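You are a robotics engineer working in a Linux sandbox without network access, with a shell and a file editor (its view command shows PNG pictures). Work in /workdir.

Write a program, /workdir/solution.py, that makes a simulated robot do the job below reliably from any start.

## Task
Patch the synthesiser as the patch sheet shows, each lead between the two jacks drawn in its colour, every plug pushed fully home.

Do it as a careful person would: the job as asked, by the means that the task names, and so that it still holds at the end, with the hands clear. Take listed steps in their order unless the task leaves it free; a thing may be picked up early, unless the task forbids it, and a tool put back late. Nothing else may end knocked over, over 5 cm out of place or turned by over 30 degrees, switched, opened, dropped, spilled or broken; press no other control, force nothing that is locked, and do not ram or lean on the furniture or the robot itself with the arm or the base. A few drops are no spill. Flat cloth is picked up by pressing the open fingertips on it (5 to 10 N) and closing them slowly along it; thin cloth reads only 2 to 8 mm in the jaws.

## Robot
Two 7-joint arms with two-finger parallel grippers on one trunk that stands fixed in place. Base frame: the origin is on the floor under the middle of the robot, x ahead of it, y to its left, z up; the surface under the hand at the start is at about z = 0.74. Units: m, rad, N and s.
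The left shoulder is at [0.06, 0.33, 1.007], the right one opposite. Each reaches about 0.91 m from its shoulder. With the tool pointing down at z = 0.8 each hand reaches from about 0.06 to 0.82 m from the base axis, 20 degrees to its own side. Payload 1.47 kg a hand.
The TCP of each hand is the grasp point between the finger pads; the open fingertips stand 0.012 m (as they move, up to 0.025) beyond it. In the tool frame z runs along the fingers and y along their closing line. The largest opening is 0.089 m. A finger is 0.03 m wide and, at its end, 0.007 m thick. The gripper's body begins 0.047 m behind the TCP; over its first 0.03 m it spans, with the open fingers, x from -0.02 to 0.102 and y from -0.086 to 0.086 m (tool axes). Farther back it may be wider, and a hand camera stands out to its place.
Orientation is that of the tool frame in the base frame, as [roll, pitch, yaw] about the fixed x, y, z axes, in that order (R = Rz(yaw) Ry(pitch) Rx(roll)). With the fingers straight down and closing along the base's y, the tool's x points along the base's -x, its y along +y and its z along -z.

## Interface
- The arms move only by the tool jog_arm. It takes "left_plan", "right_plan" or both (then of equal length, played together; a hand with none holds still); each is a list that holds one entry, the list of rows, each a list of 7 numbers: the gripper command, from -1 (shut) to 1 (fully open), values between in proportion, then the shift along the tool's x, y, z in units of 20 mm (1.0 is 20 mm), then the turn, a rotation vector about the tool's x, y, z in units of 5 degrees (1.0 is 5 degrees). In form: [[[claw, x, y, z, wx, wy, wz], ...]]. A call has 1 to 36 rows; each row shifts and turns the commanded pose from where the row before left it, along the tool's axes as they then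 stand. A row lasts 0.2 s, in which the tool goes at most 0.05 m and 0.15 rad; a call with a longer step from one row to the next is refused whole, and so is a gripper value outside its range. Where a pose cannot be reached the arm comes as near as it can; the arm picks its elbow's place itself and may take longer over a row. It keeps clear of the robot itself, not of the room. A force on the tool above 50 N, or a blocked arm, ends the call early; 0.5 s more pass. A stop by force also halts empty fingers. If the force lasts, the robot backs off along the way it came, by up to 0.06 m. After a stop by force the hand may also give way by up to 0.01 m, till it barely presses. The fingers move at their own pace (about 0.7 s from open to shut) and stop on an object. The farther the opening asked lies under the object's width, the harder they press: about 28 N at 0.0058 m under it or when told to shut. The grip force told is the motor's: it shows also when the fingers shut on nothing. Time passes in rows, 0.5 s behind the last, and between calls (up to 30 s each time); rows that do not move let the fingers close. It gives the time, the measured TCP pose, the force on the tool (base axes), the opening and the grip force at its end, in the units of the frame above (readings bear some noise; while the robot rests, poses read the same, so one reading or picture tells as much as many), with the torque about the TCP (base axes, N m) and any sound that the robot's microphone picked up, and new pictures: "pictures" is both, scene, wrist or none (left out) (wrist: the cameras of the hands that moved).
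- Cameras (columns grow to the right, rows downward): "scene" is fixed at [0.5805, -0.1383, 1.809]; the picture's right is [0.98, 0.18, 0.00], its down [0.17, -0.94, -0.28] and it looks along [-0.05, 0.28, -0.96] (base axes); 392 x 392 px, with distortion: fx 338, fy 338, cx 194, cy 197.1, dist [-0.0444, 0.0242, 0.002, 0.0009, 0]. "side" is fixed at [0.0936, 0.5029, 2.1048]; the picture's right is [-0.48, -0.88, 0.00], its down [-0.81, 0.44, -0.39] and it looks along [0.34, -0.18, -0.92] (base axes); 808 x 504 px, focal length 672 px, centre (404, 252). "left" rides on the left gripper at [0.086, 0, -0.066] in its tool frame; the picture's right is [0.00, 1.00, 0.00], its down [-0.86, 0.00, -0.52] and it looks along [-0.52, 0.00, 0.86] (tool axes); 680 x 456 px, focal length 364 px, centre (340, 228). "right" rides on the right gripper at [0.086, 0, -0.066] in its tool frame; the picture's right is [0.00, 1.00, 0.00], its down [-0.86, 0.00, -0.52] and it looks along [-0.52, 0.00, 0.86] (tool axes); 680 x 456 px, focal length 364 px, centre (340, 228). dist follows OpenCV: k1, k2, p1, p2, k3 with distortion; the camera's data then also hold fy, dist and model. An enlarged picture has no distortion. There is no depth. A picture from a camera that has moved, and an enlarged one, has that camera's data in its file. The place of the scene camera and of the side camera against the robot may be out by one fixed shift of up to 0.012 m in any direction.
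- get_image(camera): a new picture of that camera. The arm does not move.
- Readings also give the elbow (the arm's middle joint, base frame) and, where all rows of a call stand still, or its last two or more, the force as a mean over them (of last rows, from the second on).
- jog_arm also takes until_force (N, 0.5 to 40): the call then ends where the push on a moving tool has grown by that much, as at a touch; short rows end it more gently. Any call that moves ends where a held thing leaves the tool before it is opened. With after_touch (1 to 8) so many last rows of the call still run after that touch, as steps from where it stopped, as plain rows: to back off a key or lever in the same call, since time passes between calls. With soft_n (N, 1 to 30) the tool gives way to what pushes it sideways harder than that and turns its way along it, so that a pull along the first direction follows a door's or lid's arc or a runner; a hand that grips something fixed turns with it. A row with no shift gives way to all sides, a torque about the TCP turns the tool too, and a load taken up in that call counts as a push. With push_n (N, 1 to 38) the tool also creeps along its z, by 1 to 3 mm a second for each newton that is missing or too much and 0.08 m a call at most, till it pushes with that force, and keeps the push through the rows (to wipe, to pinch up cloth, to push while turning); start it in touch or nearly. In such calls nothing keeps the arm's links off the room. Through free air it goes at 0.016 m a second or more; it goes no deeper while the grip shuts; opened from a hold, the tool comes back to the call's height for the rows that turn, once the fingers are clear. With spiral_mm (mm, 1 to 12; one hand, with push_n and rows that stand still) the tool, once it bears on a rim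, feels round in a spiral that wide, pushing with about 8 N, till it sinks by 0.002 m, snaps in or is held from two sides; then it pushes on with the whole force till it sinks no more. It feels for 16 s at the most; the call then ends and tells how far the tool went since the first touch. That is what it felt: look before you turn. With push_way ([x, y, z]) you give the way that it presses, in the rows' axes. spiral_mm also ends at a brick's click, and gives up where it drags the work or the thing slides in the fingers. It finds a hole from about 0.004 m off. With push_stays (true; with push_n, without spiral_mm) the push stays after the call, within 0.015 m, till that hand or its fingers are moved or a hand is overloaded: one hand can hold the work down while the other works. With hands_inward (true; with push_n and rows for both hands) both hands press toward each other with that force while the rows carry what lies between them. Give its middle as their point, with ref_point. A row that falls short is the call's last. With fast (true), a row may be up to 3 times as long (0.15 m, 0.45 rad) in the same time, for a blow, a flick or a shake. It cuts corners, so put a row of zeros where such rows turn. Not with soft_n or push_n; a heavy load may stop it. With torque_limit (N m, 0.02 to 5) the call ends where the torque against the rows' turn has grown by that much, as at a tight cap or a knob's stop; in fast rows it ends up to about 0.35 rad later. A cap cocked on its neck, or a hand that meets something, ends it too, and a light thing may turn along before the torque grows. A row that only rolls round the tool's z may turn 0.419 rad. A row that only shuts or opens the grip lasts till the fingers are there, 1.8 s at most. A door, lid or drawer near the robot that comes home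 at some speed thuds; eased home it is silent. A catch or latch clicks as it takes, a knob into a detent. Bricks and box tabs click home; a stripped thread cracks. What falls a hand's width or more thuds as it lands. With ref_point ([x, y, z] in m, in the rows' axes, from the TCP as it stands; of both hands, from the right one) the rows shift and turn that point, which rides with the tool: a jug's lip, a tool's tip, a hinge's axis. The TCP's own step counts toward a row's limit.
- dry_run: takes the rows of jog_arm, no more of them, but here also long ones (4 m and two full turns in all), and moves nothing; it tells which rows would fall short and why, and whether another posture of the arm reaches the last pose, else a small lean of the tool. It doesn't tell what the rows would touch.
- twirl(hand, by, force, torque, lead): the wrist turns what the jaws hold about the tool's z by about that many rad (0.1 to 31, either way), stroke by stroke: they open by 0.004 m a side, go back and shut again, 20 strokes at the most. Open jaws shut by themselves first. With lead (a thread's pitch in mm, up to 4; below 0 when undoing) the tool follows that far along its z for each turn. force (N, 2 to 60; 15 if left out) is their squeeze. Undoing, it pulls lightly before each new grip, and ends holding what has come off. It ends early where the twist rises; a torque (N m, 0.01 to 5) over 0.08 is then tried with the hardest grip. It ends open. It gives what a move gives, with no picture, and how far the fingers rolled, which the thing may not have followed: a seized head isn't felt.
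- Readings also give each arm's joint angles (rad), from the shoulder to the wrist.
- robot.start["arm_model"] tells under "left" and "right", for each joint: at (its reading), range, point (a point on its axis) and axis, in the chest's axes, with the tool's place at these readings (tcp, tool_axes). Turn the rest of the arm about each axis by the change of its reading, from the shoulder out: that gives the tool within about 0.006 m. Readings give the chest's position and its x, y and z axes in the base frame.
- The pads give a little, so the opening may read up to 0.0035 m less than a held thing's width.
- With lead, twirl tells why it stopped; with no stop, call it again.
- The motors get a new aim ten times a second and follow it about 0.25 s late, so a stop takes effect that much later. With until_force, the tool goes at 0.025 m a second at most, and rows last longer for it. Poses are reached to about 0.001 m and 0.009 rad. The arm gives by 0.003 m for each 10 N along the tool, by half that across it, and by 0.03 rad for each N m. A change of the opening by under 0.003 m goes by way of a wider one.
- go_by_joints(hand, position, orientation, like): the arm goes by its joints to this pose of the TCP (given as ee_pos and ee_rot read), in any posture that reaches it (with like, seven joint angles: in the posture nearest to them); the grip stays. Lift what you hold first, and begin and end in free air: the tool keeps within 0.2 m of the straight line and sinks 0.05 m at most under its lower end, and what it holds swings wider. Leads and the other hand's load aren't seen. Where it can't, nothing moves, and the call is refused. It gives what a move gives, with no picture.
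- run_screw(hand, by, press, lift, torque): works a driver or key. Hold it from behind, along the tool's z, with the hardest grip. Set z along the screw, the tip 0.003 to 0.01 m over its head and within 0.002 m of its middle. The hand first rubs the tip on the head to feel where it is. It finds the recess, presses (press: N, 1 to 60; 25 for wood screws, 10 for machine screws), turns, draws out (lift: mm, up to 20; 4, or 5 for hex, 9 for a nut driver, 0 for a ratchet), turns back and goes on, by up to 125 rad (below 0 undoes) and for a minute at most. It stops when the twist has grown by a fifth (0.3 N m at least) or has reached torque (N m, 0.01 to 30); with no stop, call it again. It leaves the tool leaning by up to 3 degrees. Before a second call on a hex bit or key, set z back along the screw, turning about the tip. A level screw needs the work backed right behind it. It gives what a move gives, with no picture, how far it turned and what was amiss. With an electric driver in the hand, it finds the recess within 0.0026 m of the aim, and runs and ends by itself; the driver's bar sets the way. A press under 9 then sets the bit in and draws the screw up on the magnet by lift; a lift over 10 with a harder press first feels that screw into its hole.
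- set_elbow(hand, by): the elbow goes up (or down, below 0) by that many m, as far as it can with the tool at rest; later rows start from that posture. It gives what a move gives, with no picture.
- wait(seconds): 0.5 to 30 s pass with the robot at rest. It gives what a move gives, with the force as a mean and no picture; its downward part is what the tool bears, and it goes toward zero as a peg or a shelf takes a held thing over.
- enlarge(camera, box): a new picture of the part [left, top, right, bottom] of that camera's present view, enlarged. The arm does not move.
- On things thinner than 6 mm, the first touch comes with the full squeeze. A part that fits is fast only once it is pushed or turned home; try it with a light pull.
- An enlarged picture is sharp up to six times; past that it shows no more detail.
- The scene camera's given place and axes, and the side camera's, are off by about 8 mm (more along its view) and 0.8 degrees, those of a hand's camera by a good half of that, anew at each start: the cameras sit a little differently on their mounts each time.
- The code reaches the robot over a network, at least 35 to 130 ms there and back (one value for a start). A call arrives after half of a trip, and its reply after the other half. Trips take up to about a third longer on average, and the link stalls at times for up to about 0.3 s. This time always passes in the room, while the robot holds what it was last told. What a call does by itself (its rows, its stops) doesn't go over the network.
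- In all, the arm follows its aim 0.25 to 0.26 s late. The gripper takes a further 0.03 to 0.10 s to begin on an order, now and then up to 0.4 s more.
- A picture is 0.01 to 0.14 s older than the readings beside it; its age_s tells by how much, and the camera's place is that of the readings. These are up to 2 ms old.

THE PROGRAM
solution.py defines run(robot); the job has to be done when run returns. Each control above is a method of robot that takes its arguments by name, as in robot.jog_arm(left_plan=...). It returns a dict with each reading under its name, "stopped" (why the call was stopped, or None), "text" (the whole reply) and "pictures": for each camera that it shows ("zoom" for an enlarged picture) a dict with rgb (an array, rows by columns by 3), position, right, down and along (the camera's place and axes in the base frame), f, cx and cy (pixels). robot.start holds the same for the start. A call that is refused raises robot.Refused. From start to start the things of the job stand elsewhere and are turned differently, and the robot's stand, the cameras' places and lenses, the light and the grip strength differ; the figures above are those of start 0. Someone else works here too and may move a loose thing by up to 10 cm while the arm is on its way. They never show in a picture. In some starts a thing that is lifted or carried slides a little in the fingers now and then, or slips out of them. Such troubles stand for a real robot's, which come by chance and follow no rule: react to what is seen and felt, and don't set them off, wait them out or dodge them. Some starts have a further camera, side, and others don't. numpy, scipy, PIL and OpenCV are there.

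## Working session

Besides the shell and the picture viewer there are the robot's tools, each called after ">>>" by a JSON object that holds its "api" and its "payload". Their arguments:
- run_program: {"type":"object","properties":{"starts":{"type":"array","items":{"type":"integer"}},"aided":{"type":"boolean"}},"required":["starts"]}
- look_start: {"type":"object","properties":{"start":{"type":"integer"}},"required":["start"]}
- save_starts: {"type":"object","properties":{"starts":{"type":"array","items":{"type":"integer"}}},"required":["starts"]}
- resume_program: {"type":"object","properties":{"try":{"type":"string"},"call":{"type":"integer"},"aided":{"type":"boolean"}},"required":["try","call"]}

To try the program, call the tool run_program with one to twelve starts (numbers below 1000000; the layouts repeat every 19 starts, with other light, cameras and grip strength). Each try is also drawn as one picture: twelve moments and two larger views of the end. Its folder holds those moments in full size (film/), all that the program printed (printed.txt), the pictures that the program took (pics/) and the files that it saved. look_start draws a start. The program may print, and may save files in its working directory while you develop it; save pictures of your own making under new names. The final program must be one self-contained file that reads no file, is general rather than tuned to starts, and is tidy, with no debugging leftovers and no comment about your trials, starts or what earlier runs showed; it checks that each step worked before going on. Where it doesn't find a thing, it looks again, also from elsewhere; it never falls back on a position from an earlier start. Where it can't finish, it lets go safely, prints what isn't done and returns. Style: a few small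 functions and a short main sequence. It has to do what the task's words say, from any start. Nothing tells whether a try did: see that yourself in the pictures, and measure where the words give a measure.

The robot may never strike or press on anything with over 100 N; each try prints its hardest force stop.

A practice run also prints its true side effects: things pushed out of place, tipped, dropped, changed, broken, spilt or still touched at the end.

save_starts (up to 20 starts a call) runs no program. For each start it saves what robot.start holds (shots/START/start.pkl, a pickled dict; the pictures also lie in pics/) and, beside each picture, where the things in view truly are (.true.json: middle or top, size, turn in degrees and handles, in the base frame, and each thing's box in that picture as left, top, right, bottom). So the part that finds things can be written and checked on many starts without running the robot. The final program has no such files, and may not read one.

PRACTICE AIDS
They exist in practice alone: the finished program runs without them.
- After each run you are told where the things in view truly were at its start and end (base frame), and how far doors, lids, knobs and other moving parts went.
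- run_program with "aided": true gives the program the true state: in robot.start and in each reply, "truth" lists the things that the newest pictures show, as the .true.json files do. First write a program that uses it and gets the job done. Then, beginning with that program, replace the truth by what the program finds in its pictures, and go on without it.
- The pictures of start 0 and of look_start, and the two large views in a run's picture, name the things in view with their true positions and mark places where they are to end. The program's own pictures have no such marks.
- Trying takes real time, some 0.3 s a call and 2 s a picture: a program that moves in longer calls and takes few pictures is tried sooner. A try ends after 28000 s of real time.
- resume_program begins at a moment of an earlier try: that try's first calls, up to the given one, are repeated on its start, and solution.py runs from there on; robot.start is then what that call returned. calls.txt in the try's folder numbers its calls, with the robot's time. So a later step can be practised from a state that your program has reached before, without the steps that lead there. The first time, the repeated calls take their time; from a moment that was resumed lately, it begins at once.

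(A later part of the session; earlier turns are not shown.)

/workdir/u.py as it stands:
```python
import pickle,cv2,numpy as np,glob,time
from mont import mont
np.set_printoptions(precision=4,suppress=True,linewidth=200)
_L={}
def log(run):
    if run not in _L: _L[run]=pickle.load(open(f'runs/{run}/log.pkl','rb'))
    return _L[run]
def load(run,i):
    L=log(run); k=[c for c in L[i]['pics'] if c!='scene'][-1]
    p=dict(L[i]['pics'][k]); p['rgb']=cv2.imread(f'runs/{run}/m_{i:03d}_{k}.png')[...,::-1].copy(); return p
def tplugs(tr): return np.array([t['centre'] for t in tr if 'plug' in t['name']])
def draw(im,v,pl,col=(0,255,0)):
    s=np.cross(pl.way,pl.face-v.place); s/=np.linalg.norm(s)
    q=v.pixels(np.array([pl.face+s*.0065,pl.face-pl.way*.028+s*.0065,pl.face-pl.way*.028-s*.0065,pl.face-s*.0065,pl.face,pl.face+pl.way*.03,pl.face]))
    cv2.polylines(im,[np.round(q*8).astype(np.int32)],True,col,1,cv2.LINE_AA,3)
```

```bash
cd /workdir && cat src/b_vis.py
```

```text
# Seeing

class View:
    """A hand camera's picture, corrected for the camera's mounting and colour cast."""

    def __init__(self, picture, mounting=np.zeros(6), cast=np.ones(3)):
        self.picture = picture
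        self.rgb = (picture["rgb"] / cast).astype(np.float32)
        self.mount(mounting)

    def mount(self, mounting):
        axes = np.column_stack([self.picture[name] for name in ("right", "down", "along")])
        self.place, self.axes = self.picture["position"] + axes @ mounting[:3], axes @ turn(mounting[3:])
        return self

    def pixels(self, points):
        local = (points - self.place) @ self.axes
        centre = self.picture["cx"], self.picture["cy"]
        return local[..., :2] / np.maximum(local[..., 2:], 1e-3) * self.picture["f"] + centre

    def sample(self, points):
        """The picture's colours at a two-dimensional array of points in space; black outside it."""
        return cv2.remap(self.rgb, self.pixels(points).astype(np.float32), None, cv2.INTER_LINEAR)


def patch(pose, half_x, half_y, pitch):
    """A raster of points in the x-y plane of a pose."""
    nx, ny = int(half_x / pitch), int(half_y / pitch)
    i, j = np.mgrid[-nx:nx + 1, -ny:ny + 1]
    return pose.place + (i[..., None] * pose.axes[:, 0] + j[..., None] * pose.axes[:, 1]) * pitch


def ring_mean(image, inner, outer):
    """Each pixel's mean over the ring between two radii, in pixels."""
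    radius = np.hypot(*np.mgrid[-int(outer) - 1:int(outer) + 2, -int(outer) - 1:int(outer) + 2])
    kernel = np.clip(radius - inner + 0.5, 0, 1) * np.clip(outer - radius + 0.5, 0, 1)
    return cv2.filter2D(image, -1, (kernel / kernel.sum()).astype(np.float32))


def nut_marks(rgb):
    """Bright rings round dark holes, in a raster of one pixel to the millimetre."""
    grey = np.log(rgb.mean(axis=2) + 15)
    hole, rim, panel = (ring_mean(grey, *radii) for radii in ((-1, 2.6), (4.4, 6), (7.8, 9)))
    return np.clip(np.minimum(rim - hole, 1.5 * (rim - panel) + 0.1), 0, 0.5)


def dot_marks(rgb):
    """Inked discs on paper, in a raster of one pixel to the millimetre."""
    ink = np.log(rgb.min(axis=2) + 15)
    lightest_within = cv2.dilate(ink, cv2.getStructuringElement(cv2.MORPH_ELLIPSE, (9, 9)))
    return np.clip(ring_mean(ink, 11, 13) - lightest_within, 0, 0.3) * (rgb.max(axis=2) > 0)


def grid_points(pose):
    return pose.place + GRID @ pose.axes.T


def find_grid(view, guess, reach, swing, marks):
    """Slide, turn and scale the jack grid in its plane; return its mean mark, pose and points."""
    points = patch(guess, reach + 0.09, reach + 0.17, 0.001)
    marked = cv2.GaussianBlur(cv2.dilate(marks(view.sample(points)), np.ones((3, 3))), (0, 0), 1.5)
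    size, best = 2 * int(reach / 0.001) + 1, (-1,)
    corner = (np.array(marked.shape) - size) // 2
    for angle in np.radians(np.arange(-swing, swing + 1, 1.0)):
        for scale in np.arange(0.92, 1.09, 0.02):
            steps = np.round(GRID @ turn(UP * angle).T * scale / 0.001).astype(int)[:, :2] + corner
            total = sum(marked[i:i + size, j:j + size] for i, j in steps) / len(GRID)
            if total.max() > best[0]:
                found = points[tuple((steps + np.unravel_index(total.argmax(), total.shape)).T)]
                best = total.max(), Pose(found.mean(axis=0), guess.axes @ turn(UP * angle)), found
    return best


def find_nut(view, near, reach):
    """The middle of the empty jack within reach of a point, or None."""
    points = patch(Pose(near, np.eye(3)), reach + 0.01, reach + 0.01, 0.00025)
    rgb = view.sample(points)
    grey = np.log(rgb.mean(axis=2) + 15)
    hole, rim, panel = (ring_mean(grey, *radii) for radii in ((-1, 13.6), (16.8, 24.8), (29.6, 36)))
    mark = (np.minimum(rim - hole, 0.15 + rim - panel) + 2 * rim - hole - panel)[40:-40, 40:-40]
    i, j = np.unravel_index(mark.argmax(), mark.shape)
    if mark[i, j] > 0.4 and 0 < min(i, j) and max(i, j) < len(mark) - 1 and rgb[i + 10:i + 70, j + 10:j + 70].any(axis=2).all():
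        return points[i + 40, j + 40]
    return None


def calibrate(views, panel):
    """Fit the panel's pose and both cameras' mountings to the jacks seen in (hand, view) pairs."""
    def unpack(x):
        return Pose(x[:3], turn(UP * x[3])), {"left": x[4:10], "right": x[10:]}

    def misfit(x):
        pose, mounting = unpack(x)
        errors = [view.mount(mounting[hand]).pixels(grid_points(pose)[list(nuts)]) - list(nuts.values())
                  for hand, view, nuts in seen if nuts]
        return np.concatenate([np.concatenate(errors).ravel(), x[4:] / np.tile([0.008] * 3 + [0.016] * 3, 2)])

    x = np.r_[panel.place, np.radians(azimuth_of(panel.axes[:, 0])), np.zeros(12)]
    for first in (True, False):
        panel, mounting = unpack(x)
        seen = []
        for hand, view in views:
            view.mount(mounting[hand])
            guesses = find_grid(view, panel, 0.03, 3, nut_marks)[2] if first else grid_points(panel)
            nuts = [find_nut(view, guess, 0.004) for guess in guesses]
            seen.append((hand, view, {k: view.pixels(nut) for k, nut in enumerate(nuts) if nut is not None}))
        if sum(len(nuts) >= 8 for _, _, nuts in seen) < len(views) - 1:
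            raise Mishap("too few jacks were seen to calibrate the cameras")
        x = least_squares(misfit, x, loss="soft_l1", f_scale=0.5, x_scale=0.01).x
    return unpack(x)


def print_marks(view, panel, margin=0):
    """The panel's white lettering, lines and nuts, in a raster of one pixel to the millimetre."""
    points = patch(panel.moved(x=0.03), 0.0955 + margin / 1000, 0.1505 + margin / 1000, 0.001)
    grey = np.log(view.sample(points).min(axis=2) + 25)
    marks = np.clip(cv2.morphologyEx(grey, cv2.MORPH_TOPHAT, np.ones((5, 5))), 0, 0.5)
    return cv2.GaussianBlur(marks, (0, 0), 0.7) - cv2.GaussianBlur(marks, (0, 0), 4)


def match_panel(view, panel, pattern):
    """Where the panel's printed pattern lies now, and how well it matches there, up to 1."""
    marks = print_marks(view, panel, 120)

    def cut_out(x, shape):
        """The marks about a middle shifted by x[:2] millimetres and turned by x[2] degrees."""
        axes = turn(UP * np.radians(x[2]))[:2, :2]
        corner = (np.array(marks.shape) - 1) / 2 + x[:2] - axes @ (np.array(shape) - 1) / 2
        return cv2.warpAffine(marks, np.column_stack([axes[::-1, ::-1], corner[::-1]]), shape[::-1], flags=cv2.WARP_INVERSE_MAP | cv2.INTER_CUBIC)

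    def unlikeness(x):
        part = cut_out(x, pattern.shape)
        return -np.sum(part * pattern) / np.sqrt(np.sum(part ** 2) * np.sum(pattern[part != 0] ** 2) + 1e-9)

    def best_shift(angle):
        totals = cv2.matchTemplate(cut_out(np.array([0, 0, angle]), marks.shape), pattern, cv2.TM_CCORR)
        shift = np.subtract(np.unravel_index(totals.argmax(), totals.shape), 120)
        return totals.max(), (*turn(UP * np.radians(angle))[:2, :2] @ shift, angle)

    starts = (0, 0, 0), max(map(best_shift, range(-20, 21)))[1]
    fit = min((minimize(unlikeness, start, method="Nelder-Mead", options={"initial_simplex": start + np.eye(4, 3) / 2, "xatol": 0.05})
               for start in starts), key=lambda fit: fit.fun)
    middle = panel.moved(x=0.03 + fit.x[0] / 1000, y=fit.x[1] / 1000)
    return Pose(middle.place, panel.axes @ turn(UP * np.radians(fit.x[2]))).moved(x=-0.03), -fit.fun


def colour_cast(view, panel):
    """The tint that a camera gives to the neutral panel."""
    mean = view.sample(patch(panel, 0.038, 0.125, 0.001)).mean(axis=(0, 1))
    return mean / mean.mean()


def read_sheet(view, panel):
    """The two jacks (as indices of GRID) of each colour on the sheet behind the panel, or None."""
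    guess = Pose(panel.place + (0.185, 0, 0.04), frame(heading(180, -15), UP))
    _, sheet, dots = find_grid(view, guess, 0.11, 6, dot_marks)
    jacks = {}
    for k, dot in enumerate(dots):
        around = view.sample(patch(Pose(dot, sheet.axes), 0.015, 0.015, 0.001))
        paper = np.percentile(around, 85, axis=(0, 1))
        ink = np.median(around[10:-10, 10:-10], axis=(0, 1)) / np.maximum(paper, 1)
        colour = max(TONES, key=lambda name: unit(ink) @ unit(np.array(TONES[name])))
        if colour != "white" or ink.max() > 0.8:
            jacks.setdefault(colour, []).append(k)
    return jacks if jacks and all(len(pair) == 2 for pair in jacks.values()) else None


@lru_cache(maxsize=None)
def colour_table(colour):
    """How surely each colour, in steps of four, is that of such a lead: shaded, glossy or overexposed."""
    light, gloss = np.mgrid[15:320:3, 0:1:11j].reshape(2, -1, 1)
    gloss = gloss * light ** 2 / 900
    shades = np.hstack([np.minimum(light * TONES[colour] + gloss, 234), 0.25 * gloss])
    cells = np.moveaxis(np.mgrid[2:236:4, 2:236:4, 2:236:4], 0, -1)
    distance = cKDTree(shades).query(np.insert(cells, 3, 0, axis=-1), distance_upper_bound=30)[0]
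    light = cells.max(axis=-1)
    lit = (light - 25) / 55 if colour == "white" else (np.ptp(cells, axis=-1) - 10) / (18 + 0.02 * light)
    return np.clip(2 - distance / (5 + 0.04 * light), 0, 1) * np.clip(lit, 0, 1)


def colour_match(rgb, colour):
    return colour_table(colour)[tuple(np.moveaxis(np.minimum(rgb, 234).astype(int) // 4, -1, 0))]


def plug_scores(view, colour, faces, ways, gap, bare, strictness=0.5):
    """How well each supposed plug fits the picture in colour and outline, up to 1."""
    sight = unit(faces - view.place)
    side = unit(np.cross(ways, sight))
    basis = np.stack([ways, side, np.cross(ways, side), np.cross(sight, side)], axis=1) / 1000
    gap = max(gap, 800 * np.linalg.norm(faces[0] - view.place) / view.picture["f"])
    across, ahead = np.eye(4)[[1, 3]]

    def colours(rows):
        """Rows give millimetres along the plug, across it, round it towards the camera, and ahead in the picture."""
        return view.sample(faces[:, None] + np.array(rows) @ basis)

    def step(rows, offset):
        return np.linalg.norm(colours(rows + offset) - colours(rows - offset), axis=2)

    def edge(rows, normal, tangent):
        strength = np.maximum(step(rows, normal * gap) - step(rows, tangent * gap), 0)
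        return (strength / (strength + 4 + 16 * min(TONES[colour]) ** 2)).mean(axis=1)

    def flanks(alongs, radii):
        return [edge([(along, sign * radius, 0, 0) for along, radius in np.broadcast(alongs, radii)], across, ahead) for sign in (1, -1)]

    def rim(along, offsets):
        return edge([(along, offset, np.sqrt(6.5 ** 2 - offset ** 2), 0) for offset in offsets], ahead, across)

    match = colour_match(colours([(-along, offset, 5, 0) for along in (4, 14, 24) for offset in (-3, 3)] + [(-36, 0, 3, 0)]), colour).mean(axis=1)
    barrel = [*flanks(np.linspace(-2, -26, 5), 6.5), rim(0, (-4, -1.5, 1.5, 4))]
    tail = np.mean([*flanks((-34, -37, -39), (3.8, 3.3, 3)), *flanks((-45, -48), 2.1), rim(-28, (-5.5, 5.5))], axis=0)
    plain = 1 - edge([(-along, offset, 5, 0) for along in np.linspace(5, 23, 5) for offset in (-3, 3)], ahead, across)
    score = 0.14 * sum(barrel) + 0.2 * np.min(barrel, axis=0) + 0.38 * tail
    if bare:
        shaft = np.mean(flanks(np.linspace(8, 26, 4), 3.2), axis=0) + edge([(26.8, 0, 0, 3.2)], ahead, across) / 2
        score = 0.7 * score + 0.2 * (shaft - np.mean(flanks((35, 39, 43), 2.4), axis=0))
    return match ** strictness * plain * score


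def stands_out(view, colour, faces, ways):
    """A quick sieve: how far each supposed barrel has the colour and differs from both its sides."""
    middles = faces - ways * BARREL / 2
    side = unit(np.cross(ways, middles - view.place)) * 0.0105
    ahead, behind, left, right = (view.sample((middles + step).reshape(500, -1, 3)).reshape(-1, 3)
                                  for step in (ways * 0.008, ways * -0.008, side, -side))
    contrast = np.minimum(*(np.abs(beside - ahead).sum(axis=1) for beside in (left, right))) - np.abs(behind - ahead).sum(axis=1)
    return colour_match(ahead, colour) * np.tanh(2 * contrast / (ahead.sum(axis=1) + 10))


def find_plug(views, colour, guess, spread, apart_from=None, bare=True):
    """The plug of a colour that fits the views best.

    It is sought with its face near guess.place and its way near guess's x axis;
    spread bounds the shifts along x, y and z and the turns towards y and z.
    """
    def plugs(x):
        yaw, pitch = np.radians(x[:, 3:]).T
        local = np.column_stack([np.cos(yaw) * np.cos(pitch), np.sin(yaw) * np.cos(pitch), np.sin(pitch)])
        return guess.place + x[:, :3] @ guess.axes.T, local @ guess.axes.T

    def ranked(x, rate, count):
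        faces, ways = plugs(x)
        score = np.mean([rate(view, faces, ways) for view in views], axis=0)
        if apart_from is not None:
            offset = faces - apart_from.face + (apart_from.way - ways) * BARREL / 2
            score[np.linalg.norm(np.cross(offset, apart_from.way), axis=1) + np.abs(offset @ apart_from.way) / 4 < 0.011] = -1
        return x[np.argsort(-score)[:count]], score.max()

    random, spread = np.random.default_rng(0), np.array(spread, float)
    count, strictness = (300000, 1) if spread[1] > 0.06 else (30000, 0.5)
    x = random.uniform(-spread, spread, (count, 5))
    x, _ = ranked(x, lambda view, faces, ways: stands_out(view, colour, faces, ways), 4000)
    scatter = np.minimum(spread / 2, (0.004, 0.002, 0.004, 8, 8))
    for gap in np.geomspace(2.5, 0.3, 14):
        best, score = ranked(x, lambda view, faces, ways: plug_scores(view, colour, faces, ways, gap, bare, strictness), 100)
        young = np.repeat(best, 10, axis=0)
        young += random.normal(0, 0.4, (len(young), 1)) * (random.permutation(young) - young) * (gap < 1.5)
        x = np.vstack([best, np.clip(young + random.normal(size=young.shape) * scatter, -spread, spread)])
        scatter *= 0.78
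    return Plug(*(part[0] for part in plugs(best)), score)
```

>>> {"api": "run_program", "payload": {"starts": [14,17,18,20,21,26,29,32], "aided": true}}

```text
start 14: the program ran to its end; ended at 303 s after 149 calls; force stops 0; side effects: none; picture: runs/017_start14/film.png
truly, at the start (base frame, m): synthesiser cable middle [0.718, -0.151, 0.751]; synthesiser cable plug middle [0.617, -0.134, 0.754], turned -90.0 degrees; synthesiser cable plug middle [0.617, -0.167, 0.754], turned -90.0 degrees; synthesiser cable middle [0.586, 0.503, 0.751]; synthesiser cable plug middle [0.572, 0.402, 0.754], turned 2.0 degrees; synthesiser cable plug middle [0.606, 0.403, 0.754], turned 2.0 degrees; synthesiser cable middle [0.718, -0.289, 0.751]; synthesiser cable plug middle [0.617, -0.272, 0.754], turned -90.0 degrees; synthesiser cable plug middle [0.617, -0.305, 0.754], turned -90.0 degrees; synthesiser cable middle [0.448, 0.498, 0.751]; synthesiser cable plug middle [0.434, 0.397, 0.754], turned 2.0 degrees; synthesiser cable plug middle [0.468, 0.398, 0.754], turned 2.0 degrees; synthesiser cable middle [0.655, 0.505, 0.751]; synthesiser cable plug middle [0.641, 0.404, 0.754], turned 2.0 degrees; synthesiser cable plug middle [0.675, 0.405, 0.754], turned 2.0 degrees; synthesiser cable middle [0.718, -0.22, 0.751]
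truly, at the end (base frame, m): synthesiser cable middle [0.444, 0.2, 0.877]; synthesiser cable plug middle [0.491, 0.219, 0.796], turned 127.0 degrees; synthesiser cable plug middle [0.439, 0.253, 0.795], turned 131.0 degrees; synthesiser cable middle [0.586, 0.503, 0.751]; synthesiser cable plug middle [0.572, 0.402, 0.754], turned 2.0 degrees; synthesiser cable plug middle [0.606, 0.403, 0.754], turned 2.0 degrees; synthesiser cable middle [0.477, 0.181, 0.894]; synthesiser cable plug middle [0.508, 0.172, 0.795], turned 104.0 degrees; synthesiser cable plug middle [0.455, 0.207, 0.795], turned 139.0 degrees; synthesiser cable middle [0.448, 0.498, 0.751]; synthesiser cable plug middle [0.434, 0.397, 0.754], turned 2.0 degrees; synthesiser cable plug middle [0.468, 0.398, 0.754], turned 2.0 degrees; synthesiser cable middle [0.655, 0.505, 0.751]; synthesiser cable plug middle [0.641, 0.404, 0.754], turned 2.0 degrees; synthesiser cable plug middle [0.675, 0.405, 0.754], turned 2.0 degrees; synthesiser cable middle [0.717, -0.219, 0.751]
ERR Mishap('a move was stopped: stopped in row 4 (left hand): the arm was blocked (forearm on something outside); the commanded pose is now the measured one')
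leads 2.0 mishaps 1

start 17: the program ran to its end; ended at 258 s after 125 calls; force stops 0; side effects: none; picture: runs/017_start17/film.png
truly, at the start (base frame, m): synthesiser cable middle [0.718, -0.15, 0.751]; synthesiser cable plug middle [0.617, -0.133, 0.754], turned -90.0 degrees; synthesiser cable plug middle [0.617, -0.167, 0.754], turned -90.0 degrees; synthesiser cable middle [0.625, 0.496, 0.751]; synthesiser cable plug middle [0.604, 0.397, 0.754], turned -2.0 degrees; synthesiser cable plug middle [0.638, 0.395, 0.754], turned -2.0 degrees; synthesiser cable middle [0.718, -0.288, 0.751]; synthesiser cable plug middle [0.617, -0.271, 0.754], turned -90.0 degrees; synthesiser cable plug middle [0.617, -0.305, 0.754], turned -90.0 degrees; synthesiser cable middle [0.487, 0.501, 0.751]; synthesiser cable plug middle [0.466, 0.402, 0.754], turned -2.0 degrees; synthesiser cable plug middle [0.5, 0.4, 0.754], turned -2.0 degrees; synthesiser cable middle [0.694, 0.494, 0.751]; synthesiser cable plug middle [0.673, 0.394, 0.754], turned -2.0 degrees; synthesiser cable plug middle [0.707, 0.393, 0.754], turned -2.0 degrees; synthesiser cable middle [0.718, -0.219, 0.751]
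truly, at the end (base frame, m): synthesiser cable middle [0.503, 0.217, 0.841]; synthesiser cable plug middle [0.539, 0.22, 0.795], turned 108.0 degrees; synthesiser cable plug middle [0.497, 0.267, 0.795], turned 103.0 degrees; synthesiser cable middle [0.625, 0.496, 0.751]; synthesiser cable plug middle [0.604, 0.397, 0.754], turned -2.0 degrees; synthesiser cable plug middle [0.638, 0.395, 0.754], turned -2.0 degrees; synthesiser cable middle [0.487, 0.189, 0.879]; synthesiser cable plug middle [0.543, 0.17, 0.795], turned 102.0 degrees; synthesiser cable plug middle [0.501, 0.217, 0.795], turned 9.0 degrees; synthesiser cable middle [0.487, 0.501, 0.751]; synthesiser cable plug middle [0.466, 0.402, 0.754], turned -2.0 degrees; synthesiser cable plug middle [0.5, 0.4, 0.754], turned -2.0 degrees; synthesiser cable middle [0.694, 0.494, 0.751]; synthesiser cable plug middle [0.673, 0.394, 0.754], turned -2.0 degrees; synthesiser cable plug middle [0.707, 0.393, 0.754], turned -2.0 degrees; synthesiser cable middle [0.718, -0.219, 0.751]
ERR Mishap('a move was stopped: stopped in row 4 (left hand): the arm was blocked (forearm on something outside); the commanded pose is now the measured one')
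leads 2.0 mishaps 1

start 18: the program ran to its end; ended at 611 s after 293 calls; force stops 0; side effects: none; picture: runs/017_start18/film.png
truly, at the start (base frame, m): synthesiser cable middle [0.718, -0.15, 0.751]; synthesiser cable plug middle [0.617, -0.133, 0.754], turned -90.0 degrees; synthesiser cable plug middle [0.617, -0.167, 0.754], turned -90.0 degrees; synthesiser cable middle [0.607, 0.499, 0.751]; synthesiser cable plug middle [0.591, 0.398, 0.754], turned 1.0 degrees; synthesiser cable plug middle [0.625, 0.399, 0.754], turned 1.0 degrees; synthesiser cable middle [0.718, -0.288, 0.751]; synthesiser cable plug middle [0.617, -0.271, 0.754], turned -90.0 degrees; synthesiser cable plug middle [0.617, -0.305, 0.754], turned -90.0 degrees; synthesiser cable middle [0.469, 0.498, 0.751]; synthesiser cable plug middle [0.453, 0.397, 0.754], turned 1.0 degrees; synthesiser cable plug middle [0.487, 0.397, 0.754], turned 1.0 degrees; synthesiser cable middle [0.676, 0.5, 0.751]; synthesiser cable plug middle [0.66, 0.399, 0.754], turned 1.0 degrees; synthesiser cable plug middle [0.694, 0.399, 0.754], turned 1.0 degrees; synthesiser cable middle [0.718, -0.219, 0.751]
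truly, at the end (base frame, m): synthesiser cable middle [0.517, 0.246, 0.862]; synthesiser cable plug middle [0.54, 0.226, 0.795], turned 109.0 degrees; synthesiser cable plug middle [0.495, 0.27, 0.795], turned 112.0 degrees; synthesiser cable middle [0.498, 0.224, 0.89]; synthesiser cable plug middle [0.457, 0.264, 0.795], turned -72.0 degrees; synthesiser cable plug middle [0.509, 0.171, 0.795], turned -53.0 degrees; synthesiser cable middle [0.485, 0.198, 0.815]; synthesiser cable plug middle [0.547, 0.176, 0.795], turned 102.0 degrees; synthesiser cable plug middle [0.502, 0.22, 0.795], turned 9.0 degrees; synthesiser cable middle [0.519, 0.178, 0.889]; synthesiser cable plug middle [0.464, 0.215, 0.795], turned -67.0 degrees; synthesiser cable plug middle [0.554, 0.127, 0.795], turned -54.0 degrees; synthesiser cable middle [0.525, 0.127, 0.889]; synthesiser cable plug middle [0.472, 0.165, 0.795], turned -65.0 degrees; synthesiser cable plug middle [0.561, 0.077, 0.795], turned -56.0 degrees; synthesiser cable middle [0.718, -0.219, 0.751]
ERR Mishap('a move was stopped: stopped in row 4 (left hand): the arm was blocked (forearm on something outside); the commanded pose is now the measured one')
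leads 5.0 mishaps 1

start 20: the program ran to its end; ended at 1146 s after 549 calls; force stops 1, the hardest at 58 N; side effects: patch pink a is still touched; picture: runs/017_start20/film.png
truly, at the start (base frame, m): synthesiser cable middle [0.718, -0.15, 0.751]; synthesiser cable plug middle [0.617, -0.133, 0.754], turned -90.0 degrees; synthesiser cable plug middle [0.617, -0.167, 0.754], turned -90.0 degrees; synthesiser cable middle [0.603, 0.503, 0.751]; synthesiser cable plug middle [0.587, 0.402, 0.754], turned 1.0 degrees; synthesiser cable plug middle [0.621, 0.402, 0.754], turned 1.0 degrees; synthesiser cable middle [0.718, -0.288, 0.751]; synthesiser cable plug middle [0.617, -0.271, 0.754], turned -90.0 degrees; synthesiser cable plug middle [0.617, -0.305, 0.754], turned -90.0 degrees; synthesiser cable middle [0.465, 0.501, 0.751]; synthesiser cable plug middle [0.449, 0.4, 0.754], turned 1.0 degrees; synthesiser cable plug middle [0.483, 0.401, 0.754], turned 1.0 degrees; synthesiser cable middle [0.672, 0.503, 0.751]; synthesiser cable plug middle [0.656, 0.403, 0.754], turned 1.0 degrees; synthesiser cable plug middle [0.69, 0.403, 0.754], turned 1.0 degrees; synthesiser cable middle [0.718, -0.219, 0.751]
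truly, at the end (base frame, m): synthesiser cable middle [0.496, 0.23, 0.827]; synthesiser cable plug middle [0.552, 0.224, 0.795], turned 108.0 degrees; synthesiser cable plug middle [0.515, 0.274, 0.795], turned 111.0 degrees; synthesiser cable middle [0.481, 0.217, 0.82]; synthesiser cable middle [0.542, 0.179, 0.881]; synthesiser cable plug middle [0.552, 0.174, 0.795], turned 100.0 degrees; synthesiser cable plug middle [0.514, 0.224, 0.795], turned 122.0 degrees; synthesiser cable middle [0.491, 0.154, 0.824]; synthesiser cable plug middle [0.476, 0.224, 0.795], turned -37.0 degrees; synthesiser cable middle [0.504, 0.11, 0.819]; synthesiser cable plug middle [0.552, 0.074, 0.795], turned -43.0 degrees; synthesiser cable plug middle [0.476, 0.174, 0.795], turned -69.0 degrees; synthesiser cable middle [0.693, -0.236, 0.751]; synthesiser cable plug middle [0.595, -0.249, 0.754], turned -74.0 degrees; synthesiser cable plug middle [0.594, -0.263, 0.754], turned -82.0 degrees; synthesiser cable middle [0.534, 0.502, 0.751]
The green lead is not patched: its plug was not gripped.
The pink lead is not patched: its plug was not seen in the right hand.
ERR Mishap('a move was stopped: stopped in row 16 (right hand): the force on the tool passed its limit at 58 N (the readings are from after the stop) (hand on the other arm); the commanded pose is now the
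leads 5.0 mishaps 13

start 21: the program ran to its end; ended at 965 s after 476 calls; force stops 0; side effects: none; picture: runs/017_start21/film.png
truly, at the start (base frame, m): synthesiser cable middle [0.774, -0.147, 0.751]; synthesiser cable plug middle [0.673, -0.131, 0.754], turned -89.0 degrees; synthesiser cable plug middle [0.673, -0.164, 0.754], turned -90.0 degrees; synthesiser cable middle [0.627, 0.501, 0.751]; synthesiser cable plug middle [0.607, 0.401, 0.754], turned -2.0 degrees; synthesiser cable plug middle [0.641, 0.4, 0.754], turned -2.0 degrees; synthesiser cable middle [0.775, -0.285, 0.751]; synthesiser cable plug middle [0.674, -0.269, 0.754], turned -89.0 degrees; synthesiser cable plug middle [0.675, -0.302, 0.754], turned -90.0 degrees; synthesiser cable middle [0.489, 0.505, 0.751]; synthesiser cable plug middle [0.469, 0.405, 0.754], turned -2.0 degrees; synthesiser cable plug middle [0.503, 0.404, 0.754], turned -2.0 degrees; synthesiser cable middle [0.696, 0.498, 0.751]; synthesiser cable plug middle [0.676, 0.398, 0.754], turned -2.0 degrees; synthesiser cable plug middle [0.71, 0.397, 0.754], turned -2.0 degrees; synthesiser cable middle [0.774, -0.216, 0.751]
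truly, at the end (base frame, m): synthesiser cable middle [0.617, 0.264, 0.827]; synthesiser cable plug middle [0.569, 0.289, 0.795], turned 117.0 degrees; synthesiser cable plug middle [0.606, 0.238, 0.795], turned 85.0 degrees; synthesiser cable middle [0.562, 0.236, 0.889]; synthesiser cable plug middle [0.531, 0.289, 0.795], turned -66.0 degrees; synthesiser cable plug middle [0.567, 0.188, 0.795], turned -60.0 degrees; synthesiser cable middle [0.587, 0.208, 0.894]; synthesiser cable plug middle [0.605, 0.188, 0.795], turned 100.0 degrees; synthesiser cable plug middle [0.568, 0.239, 0.795], turned 123.0 degrees; synthesiser cable middle [0.576, 0.193, 0.889]; synthesiser cable plug middle [0.53, 0.239, 0.795], turned -73.0 degrees; synthesiser cable plug middle [0.604, 0.138, 0.795], turned -52.0 degrees; synthesiser cable middle [0.558, 0.126, 0.824]; synthesiser cable plug middle [0.603, 0.088, 0.795], turned -49.0 degrees; synthesiser cable plug middle [0.529, 0.189, 0.795], turned -71.0 degrees; synthesiser cable middle [0.526, 0.13, 0.822]
leads 8.0 mishaps 0

start 26: the program ran to its end; ended at 875 s after 379 calls; force stops 3, the hardest at 348 N; side effects: patch green b is still touched; picture: runs/017_start26/film.png
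truly, at the start (base frame, m): synthesiser cable middle [0.718, -0.101, 0.751]; synthesiser cable plug middle [0.617, -0.084, 0.754], turned -90.0 degrees; synthesiser cable plug middle [0.617, -0.117, 0.754], turned -90.0 degrees; synthesiser cable middle [0.645, 0.552, 0.751]; synthesiser cable plug middle [0.626, 0.452, 0.754], turned -1.0 degrees; synthesiser cable plug middle [0.66, 0.452, 0.754], turned -1.0 degrees; synthesiser cable middle [0.718, -0.239, 0.751]; synthesiser cable plug middle [0.617, -0.222, 0.754], turned -90.0 degrees; synthesiser cable plug middle [0.617, -0.255, 0.754], turned -90.0 degrees; synthesiser cable middle [0.507, 0.554, 0.751]; synthesiser cable plug middle [0.488, 0.454, 0.754], turned -1.0 degrees; synthesiser cable plug middle [0.522, 0.453, 0.754], turned -1.0 degrees; synthesiser cable middle [0.714, 0.551, 0.751]; synthesiser cable plug middle [0.695, 0.451, 0.754], turned -1.0 degrees; synthesiser cable plug middle [0.729, 0.451, 0.754], turned -1.0 degrees; synthesiser cable middle [0.718, -0.17, 0.751]
truly, at the end (base frame, m): synthesiser cable middle [0.517, 0.255, 0.821]; synthesiser cable plug middle [0.567, 0.26, 0.795], turned 108.0 degrees; synthesiser cable plug middle [0.529, 0.31, 0.795], turned 111.0 degrees; synthesiser cable middle [0.511, 0.245, 0.829]; synthesiser cable plug middle [0.529, 0.21, 0.795], turned -46.0 degrees; synthesiser cable plug middle [0.491, 0.31, 0.795], turned -68.0 degrees; synthesiser cable middle [0.578, 0.257, 0.838]; synthesiser cable plug middle [0.529, 0.26, 0.795], turned 119.0 degrees; synthesiser cable plug middle [0.567, 0.21, 0.795], turned 91.0 degrees; synthesiser cable middle [0.54, 0.212, 0.889]; synthesiser cable plug middle [0.491, 0.26, 0.795], turned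 -68.0 degrees; synthesiser cable plug middle [0.567, 0.16, 0.795], turned -55.0 degrees; synthesiser cable middle [0.475, 0.131, 0.81]; synthesiser cable plug middle [0.491, 0.21, 0.795], turned -68.0 degrees; synthesiser cable plug middle [0.445, 0.182, 0.747], turned 168.0 degrees; synthesiser cable middle [0.686, -0.194, 0.965]
The blue lead is not patched: its plug was not gripped.
The green lead is not patched: the left hand missed a barrel.
ERR Mishap('a move was stopped: stopped in row 16 (left hand): the force on the tool passed its limit at 67 N (the readings are from after the stop) (hand on the other arm); the commanded pose is now the 
leads 4.0 mishaps 11

start 29: the program ran to its end; ended at 306 s after 134 calls; force stops 3, the hardest at 66 N; side effects: patch red b is still touched; picture: runs/017_start29/film.png
truly, at the start (base frame, m): synthesiser cable middle [0.773, -0.153, 0.751]; synthesiser cable plug middle [0.672, -0.138, 0.754], turned -89.0 degrees; synthesiser cable plug middle [0.673, -0.172, 0.754], turned -89.0 degrees; synthesiser cable middle [0.639, 0.491, 0.751]; synthesiser cable plug middle [0.622, 0.39, 0.754], turned 0.0 degrees; synthesiser cable plug middle [0.656, 0.39, 0.754], turned 0.0 degrees; synthesiser cable middle [0.775, -0.291, 0.751]; synthesiser cable plug middle [0.674, -0.276, 0.754], turned -89.0 degrees; synthesiser cable plug middle [0.675, -0.31, 0.754], turned -89.0 degrees; synthesiser cable middle [0.501, 0.491, 0.751]; synthesiser cable plug middle [0.484, 0.39, 0.754], turned 0.0 degrees; synthesiser cable plug middle [0.518, 0.39, 0.754], turned 0.0 degrees; synthesiser cable middle [0.708, 0.491, 0.751]; synthesiser cable plug middle [0.691, 0.39, 0.754], turned 0.0 degrees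; synthesiser cable plug middle [0.725, 0.39, 0.754], turned 0.0 degrees; synthesiser cable middle [0.774, -0.222, 0.751]
truly, at the end (base frame, m): synthesiser cable middle [0.483, 0.216, 0.784]; synthesiser cable plug middle [0.421, 0.164, 0.745], turned 118.0 degrees; synthesiser cable plug middle [0.554, 0.262, 0.795], turned 110.0 degrees; synthesiser cable middle [0.639, 0.491, 0.751]; synthesiser cable plug middle [0.622, 0.39, 0.754], turned 0.0 degrees; synthesiser cable plug middle [0.656, 0.39, 0.754], turned 0.0 degrees; synthesiser cable middle [0.691, -0.244, 0.974]; synthesiser cable plug middle [0.689, -0.234, 0.806], turned 65.0 degrees; synthesiser cable plug middle [0.653, -0.207, 1.109], turned -143.0 degrees; synthesiser cable middle [0.501, 0.491, 0.751]; synthesiser cable plug middle [0.484, 0.39, 0.754], turned 0.0 degrees; synthesiser cable plug middle [0.518, 0.39, 0.754], turned 0.0 degrees; synthesiser cable middle [0.708, 0.491, 0.751]; synthesiser cable plug middle [0.691, 0.39, 0.754], turned 0.0 degrees; synthesiser cable plug middle [0.725, 0.39, 0.754], turned 0.0 degrees; synthesiser cable middle [0.774, -0.222, 0.751]
The white lead is not patched: it was no longer where it had been seen.
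The red lead is not patched: its plug was not seen in the right hand.
ERR Mishap('a move was stopped: stopped in row 14 (right hand): the force on the tool passed its limit at 66 N (the readings are from after the stop) (hand on the other arm); the commanded pose is now the
leads 0.0 mishaps 11

start 32: the program ran to its end; ended at 635 s after 303 calls; force stops 0; side effects: none; picture: runs/017_start32/film.png
truly, at the start (base frame, m): synthesiser cable middle [0.718, -0.15, 0.751]; synthesiser cable plug middle [0.617, -0.133, 0.754], turned -90.0 degrees; synthesiser cable plug middle [0.617, -0.167, 0.754], turned -90.0 degrees; synthesiser cable middle [0.581, 0.504, 0.751]; synthesiser cable plug middle [0.566, 0.403, 0.754], turned 1.0 degrees; synthesiser cable plug middle [0.6, 0.404, 0.754], turned 1.0 degrees; synthesiser cable middle [0.718, -0.288, 0.751]; synthesiser cable plug middle [0.617, -0.271, 0.754], turned -90.0 degrees; synthesiser cable plug middle [0.617, -0.305, 0.754], turned -90.0 degrees; synthesiser cable middle [0.443, 0.501, 0.751]; synthesiser cable plug middle [0.428, 0.401, 0.754], turned 1.0 degrees; synthesiser cable plug middle [0.462, 0.401, 0.754], turned 1.0 degrees; synthesiser cable middle [0.65, 0.505, 0.751]; synthesiser cable plug middle [0.635, 0.404, 0.754], turned 1.0 degrees; synthesiser cable plug middle [0.669, 0.405, 0.754], turned 1.0 degrees; synthesiser cable middle [0.718, -0.219, 0.751]
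truly, at the end (base frame, m): synthesiser cable middle [0.503, 0.231, 0.867]; synthesiser cable plug middle [0.507, 0.197, 0.795], turned 125.0 degrees; synthesiser cable plug middle [0.455, 0.233, 0.796], turned 125.0 degrees; synthesiser cable middle [0.434, 0.151, 0.836]; synthesiser cable plug middle [0.419, 0.221, 0.795], turned -66.0 degrees; synthesiser cable plug middle [0.486, 0.138, 0.795], turned -53.0 degrees; synthesiser cable middle [0.457, 0.161, 0.819]; synthesiser cable plug middle [0.522, 0.15, 0.795], turned 102.0 degrees; synthesiser cable plug middle [0.471, 0.185, 0.795], turned 8.0 degrees; synthesiser cable middle [0.494, 0.128, 0.885]; synthesiser cable plug middle [0.435, 0.174, 0.795], turned -66.0 degrees; synthesiser cable plug middle [0.538, 0.102, 0.795], turned -53.0 degrees; synthesiser cable middle [0.471, 0.069, 0.854]; synthesiser cable plug middle [0.554, 0.054, 0.795], turned -49.0 degrees; synthesiser cable plug middle [0.45, 0.126, 0.795], turned 152.0 degrees; synthesiser cable middle [0.718, -0.219, 0.751]
ERR Mishap('a move was stopped: stopped in row 4 (left hand): the arm was blocked (forearm on something outside); the commanded pose is now the measured one')
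leads 5.0 mishaps 1
```

```bash
cd /workdir && cat sm.py lg.py sh.py | head -120; python3 sm.py 017 30
```

```text
# sm.py NNN : summary of all starts of a run
import sys,glob,re
from u import *
for d in sorted(glob.glob(f'runs/{sys.argv[1]}_*'),key=lambda x:int(re.findall(r'\d+',x)[-1])):
    run=d[5:]
    try: L=log(run)
    except Exception as e: print(run,'no log'); continue
    cal=[r for r in L if r['name']=='calibrate']; S=cal[-1]['out'][0][0] if cal else np.zeros(3)
    mv=[(i,r) for i,r in enumerate(L) if 'left_elbow' in r]
    e=max((r['left_elbow'][1]-S[1],i) for i,r in mv)
    print(f"== {run} S=({S[0]:.2f},{S[1]:.2f}) n={len(L)} t={mv[-1][1]['time_s']:.0f} real={sum(r['real'] for _,r in mv)/60:.0f}min elbow {e[0]:.3f}@{e[1]}", open(d+'/printed.txt').read().strip().replace('\n',' / ')[-150:])
    out=[]; lead=''
    for i,r in enumerate(L):
        if r['name']=='note' and r['who']=='lead': lead=r['out'][0]
        w=r['who'].replace('patch_lead.','').replace('advance.','')
        if r['name']=='MISHAP': out.append(f"{i} {lead} {w}: {r['out'][0][:90]}")
        if r['name']=='ERR' and 'Mishap' not in r['text']: out.append(f"{i} {lead} {w} ERR {r['text'].strip().splitlines()[-1][:150]}")
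        if r['name']=='find_nut' and 'insert' in w and (r['out'] is None or np.linalg.norm(r['out']-r['args'][1])>.003): out.append(f"{i} {lead} nut "+('None' if r['out'] is None else str(((r['out']-r['args'][1])*1000).round(1))))
        if r['name']=='match_panel':
            dd=np.linalg.norm(r['out'][0][0]-r['args'][1][0])*1000
            if dd>4 or r['out'][1]<.33: out.append(f"{i} {lead} panel {dd:.1f}mm like {r['out'][1]:.2f}")
        if 'lift.feel' in r['who'] and r.get('stopped'):
            h='left' if 'left_plan' in r['opts'] else 'right'
            out.append(f"{i} {lead} SNAG {h[0]} z{r[h+'_ee_pos'][2]:.3f} F{r[h+'_force']} M{r[h+'_moment']}")
        if 'opts' in r:
            for l in r['text'].split('\n'):
                if 'first touch' in l:
                    v=np.array(eval(l[l.index('['):]))*1000
                    if 'snap' not in r['text'] or v[2]<-31 or np.hypot(v[0],v[1])>3: out.append(f"{i} {lead} went {v.round(1)} {'snap' if 'snap' in r['text'] else 'NOSNAP'}")
                elif 'leant' in l or 'left the' in l or (l.startswith('heard') and 'snap' not in l) or 'short' in l: out.append(f"{i} {lead} {w}: {l[:110]}")
    print('\n'.join('   '+o for o in out[:int(sys.argv[2]) if len(sys.argv)>2 else 14]))
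# lg.py RUN [from [to]] : compact log
import sys,glob
from u import *
from scipy.spatial.transform import Rotation as Rot
def f(v,n=3): return '('+','.join('%.*f'%(n,x) for x in v)+')'
def line(L,i,run=None):
    r=L[i]; n=r['name']; s=f"{i} {r['who']}"
    if n=='find_plug':
        face,way,fit=r['out']; s+=f" PLUG {r['args'][1]} fit {fit:.2f} {f(face)} way {f(way,2)}"
        tr=L[r['args'][0][-1][1]].get('truth')
        if tr:
            T=tplugs(tr)
            if len(T):
                e=T-(face-.005*way); e=e[np.linalg.norm(e,axis=1).argmin()]*1000
                if np.linalg.norm(e)<28: s+=' truth-est '+f(e,1)
        return s
    if n=='find_nut': return s+' NUT '+('None' if r['out'] is None else f((r['out']-r['args'][1])*1000,1))
    if n=='calibrate': return s+' CAL '+f(r['out'][0][0],4)
    if n in('read_sheet','note','MISHAP'): return s+' '+n+' '+str(r['out']).replace('array','').replace(' ','')[:200]
    if n=='ERR': return s+' ERR '+r['text'].strip().split('\n')[-1][:300]
    if n=='match_panel': return s+' PANEL '+f((r['out'][0][0]-r['args'][1][0])*1000,1)+' %.2f'%r['out'][1]
    if n=='colour_cast': return None
    if n in('get_image','enlarge'): return None
    s+=f" t={r['time_s']:.0f} r{r['real']:.0f}"
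    hs=[h for h in('left','right') if h+'_plan' in r['opts'] or r['opts'].get('hand')==h]
    for h in hs:
        s+=f" {h[0].upper()}{f(r[h+'_ee_pos'])} w{r[h+'_grip_width']*1000:.1f}"
        F=r[h+'_force']
        if np.linalg.norm(F)>2.5: s+=' F'+f(F,0)
        if '-q' in sys.argv: s+=' q'+f(r[h+'_joint angles'][2:],1)
    ex=[l for l in r['text'].split('\n') if l and not l.startswith(('left','right','chest','time','truth','head','stops so far','hardest press'))]
    if ex: s+=' '+' | '.join('TOUCH' if 'as much as was asked' in l else l for l in ex)[:200]
    return s
if __name__=='__main__':
    a=[x for x in sys.argv[1:] if x!='-q']
    run=glob.glob('runs/'+a[0])[0][5:]; L=log(run)
    lo=int(a[1]) if len(a)>1 else 0; lo=lo if lo>=0 else max(len(L)+lo,0); hi=int(a[2]) if len(a)>2 else len(L)
    for i in range(lo,min(hi,len(L))):
        s=line(L,i)
        if s: print(s.replace('patch_lead.','').replace('advance.',''))
# sh.py NNN cols s:i s:i ... 
import sys
from u import *
ims=[cv2.imread(glob.glob(f"runs/{sys.argv[1]}_start{a.split(':')[0]}/m_{int(a.split(':')[1]):03d}_*.png")[0]) for a in sys.argv[3:]]
c=int(sys.argv[2])
if c>2: ims=[cv2.resize(i,None,fx=2/c,fy=2/c,interpolation=cv2.INTER_AREA) for i in ims]
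mont(ims,c,'v/a.png',sys.argv[3:])
== 017_start14 S=(0.53,0.16) n=191 t=302 real=11min elbow 0.276@185 : stopped in row 4 (left hand): the arm was blocked (forearm on something outside); the commanded pose is now the measured one') / leads 2.0 mishaps 1
   137 red SNAG l z0.862 F[1.6, 2.1, -3.4] M[-0.1, -0.04, -0.08]
   141 red SNAG l z0.859 F[0.8, 1.7, -1.9] M[-0.01, 0.06, 0.02]
   145 red SNAG l z0.864 F[1.3, 2.7, -2.7] M[-0.03, -0.01, -0.04]
   149 red SNAG l z0.863 F[1.4, 0.9, -2.3] M[-0.03, 0.03, -0.02]
   153 red SNAG l z0.867 F[0.8, 2.2, -3.1] M[-0.01, 0.03, 0.0]
   157 red SNAG l z0.860 F[2.5, 0.7, -2.2] M[-0.01, 0.02, -0.01]
   173 red panel 51.8mm like 0.77
   185 red inspect.move: the left forearm leant on something, up to 17 N
   186 red inspect.move: a move was stopped: stopped in row 4 (left hand): the arm was blocked (forearm on somethin
== 017_start17 S=(0.51,0.14) n=167 t=258 real=9min elbow 0.291@161 : stopped in row 4 (left hand): the arm was blocked (forearm on something outside); the commanded pose is now the measured one') / leads 2.0 mishaps 1
   69 white panel 100.3mm like 0.46
   161 red inspect.move: the left forearm leant on something, up to 26 N
   162 red inspect.move: a move was stopped: stopped in row 4 (left hand): the arm was blocked (forearm on somethin
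== 017_start18 S=(0.51,0.15) n=386 t=610 real=20min elbow 0.285@161 : stopped in row 4 (left hand): the arm was blocked (forearm on something outside); the commanded pose is now the measured one') / leads 5.0 mishaps 1
   161 red inspect.move: the left forearm leant on something, up to 23 N
   166 purple fetch.search.swing: the left forearm leant on something, up to 18 N
   354 blue went [ -1.    0.7 -31.4] snap
   373 blue went [ -1.6   0.8 -36.9] snap
   380 blue inspect.move: the left forearm leant on something, up to 35 N
   381 blue inspect.move: a move was stopped: stopped in row 4 (left hand): the arm was blocked (forearm on somethin
== 017_start20 S=(0.52,0.15) n=724 t=1145 real=39min elbow 0.274@481 the tool passed its limit at 58 N (the readings are from after the stop) (hand on the other arm); the commanded pose is now the / leads 5.0 mishaps 13
   137 red SNAG l z0.865 F[1.4, 2.1, -1.2] M[-0.04, -0.04, -0.02]
   141 red SNAG l z0.866 F[1.5, 1.1, -2.9] M[-0.05, -0.01, -0.07]
   145 red SNAG l z0.957 F[-0.3, -0.3, -2.5] M[0.03, 0.0, -0.01]
   299 yellow went [  0.7   0.5 -15.4] NOSNAP
   309 yellow plug_first.insert.press_home: a plug did not go home
   318 yellow went [ -0.6   0.1 -25.1] NOSNAP
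   328 yellow plug_first.insert.press_home: a plug did not go home
   329 yellow let_go.grip: heard: thud
   500 green fetch: its plug was not gripped
   518 green fetch: its plug was not gripped
   538 green fetch: its plug was not gripped
   556 green fetch: its plug was not gripped
   576 green fetch: its plug was not gripped
   597 pink fetch: its plug was not gripped
   654 pink went [ -1.1   0.2 -25.3] NOSNAP
   664 pink plug_first.insert.press_home: a plug did not go home
   673 pink went [ -2.1   1.8 -25.9] NOSNAP
   683 pink plug_first.insert.press_home: a plug did not go home
   710 pink take: its plug was not seen in the right hand
   716 pink take: its plug was not seen in the right hand
   719 pink let_go.move: a move was stopped: stopped in row 16 (right hand): the force on the tool passed its limit
== 017_start21 S=(0.57,0.16) n=616 t=965 real=35min elbow 0.253@611 leads 8.0 mishaps 0
   500 pink SNAG l z0.956 F[-0.1, -0.9, -2.3] M[0.08, -0.04, 0.01]
   575 orange SNAG l z0.866 F[3.3, 1.3, -2.6] M[-0.04, 0.01, -0.03]
   579 orange SNAG l z0.866 F[1.9, 1.4, -3.4] M[0.0, 0.01, -0.06]
   583 orange SNAG l z0.865 F[1.2, 2.2, -2.0] M[-0.03, -0.04, 0.0]
== 017_start26 S=(0.53,0.19) n=497 t=875 real=31min elbow 0.225@161 he tool passed its limit at 67 N (the readings are from after the stop) (hand on the other arm); the commanded pose is now the  / leads 4.0 mishaps 11
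   359 blue take.move: a move was stopped: stopped in row 1 (left hand): the arm was blocked; the commanded pose 
   368 blue take: the left hand missed a barrel
   377 blue take: the left hand missed a barrel
   386 blue unplug: a seated plug could not be gripped again
   419 blue fetch: its plug was not gripped
   456 green take: the left hand missed a barrel
   466 green take: the left hand missed a barrel
   469 green let_go.move: a move was stopped: stopped in row 16 (left hand): the force on the tool passed its limit 
   479 green take: the left hand missed a barrel
   489 green take: the left hand missed a barrel
   492 green let_go.move: a move was stopped: stopped in row 16 (left hand): the force on the tool passed its limit 
== 017_start29 S=(0.58,0.15) n=190 t=306 real=10min elbow 0.228@4 the tool passed its limit at 66 N (the readings are from after the stop) (hand on the other arm); the commanded pose is now the / leads 0.0 mishaps 11
   78 white take: its plug was not seen in the right hand
   83 white take: its plug was not seen in the right hand
   92 white unplug: a seated plug could not be gripped again
   113 white fetch: it was no longer where it had been seen
   134 white fetch: it was no longer where it had been seen
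   161 red take: its plug was not seen in the right hand
   167 red take: its plug was not seen in the right hand
   170 red let_go.move: a move was stopped: stopped in row 14 (right hand): the force on the tool passed its limit
   176 red take: its plug was not seen in the right hand
   182 red take: its plug was not seen in the right hand
   185 red let_go.move: a move was stopped: stopped in row 14 (right hand): the force on the tool passed its limit
== 017_start32 S=(0.52,0.14) n=396 t=635 real=22min elbow 0.289@169 : stopped in row 4 (left hand): the arm was blocked (forearm on something outside); the commanded pose is now the measured one') / leads 5.0 mishaps 1
   85 white panel 38.6mm like 0.79
   157 red went [ -1.6   0.  -33.4] snap
   216 purple went [ -0.4   4.3 -32.5] snap
   390 blue inspect.move: the left forearm leant on something, up to 41 N
   391 blue inspect.move: a move was stopped: stopped in row 4 (left hand): the arm was blocked (forearm on somethin
```

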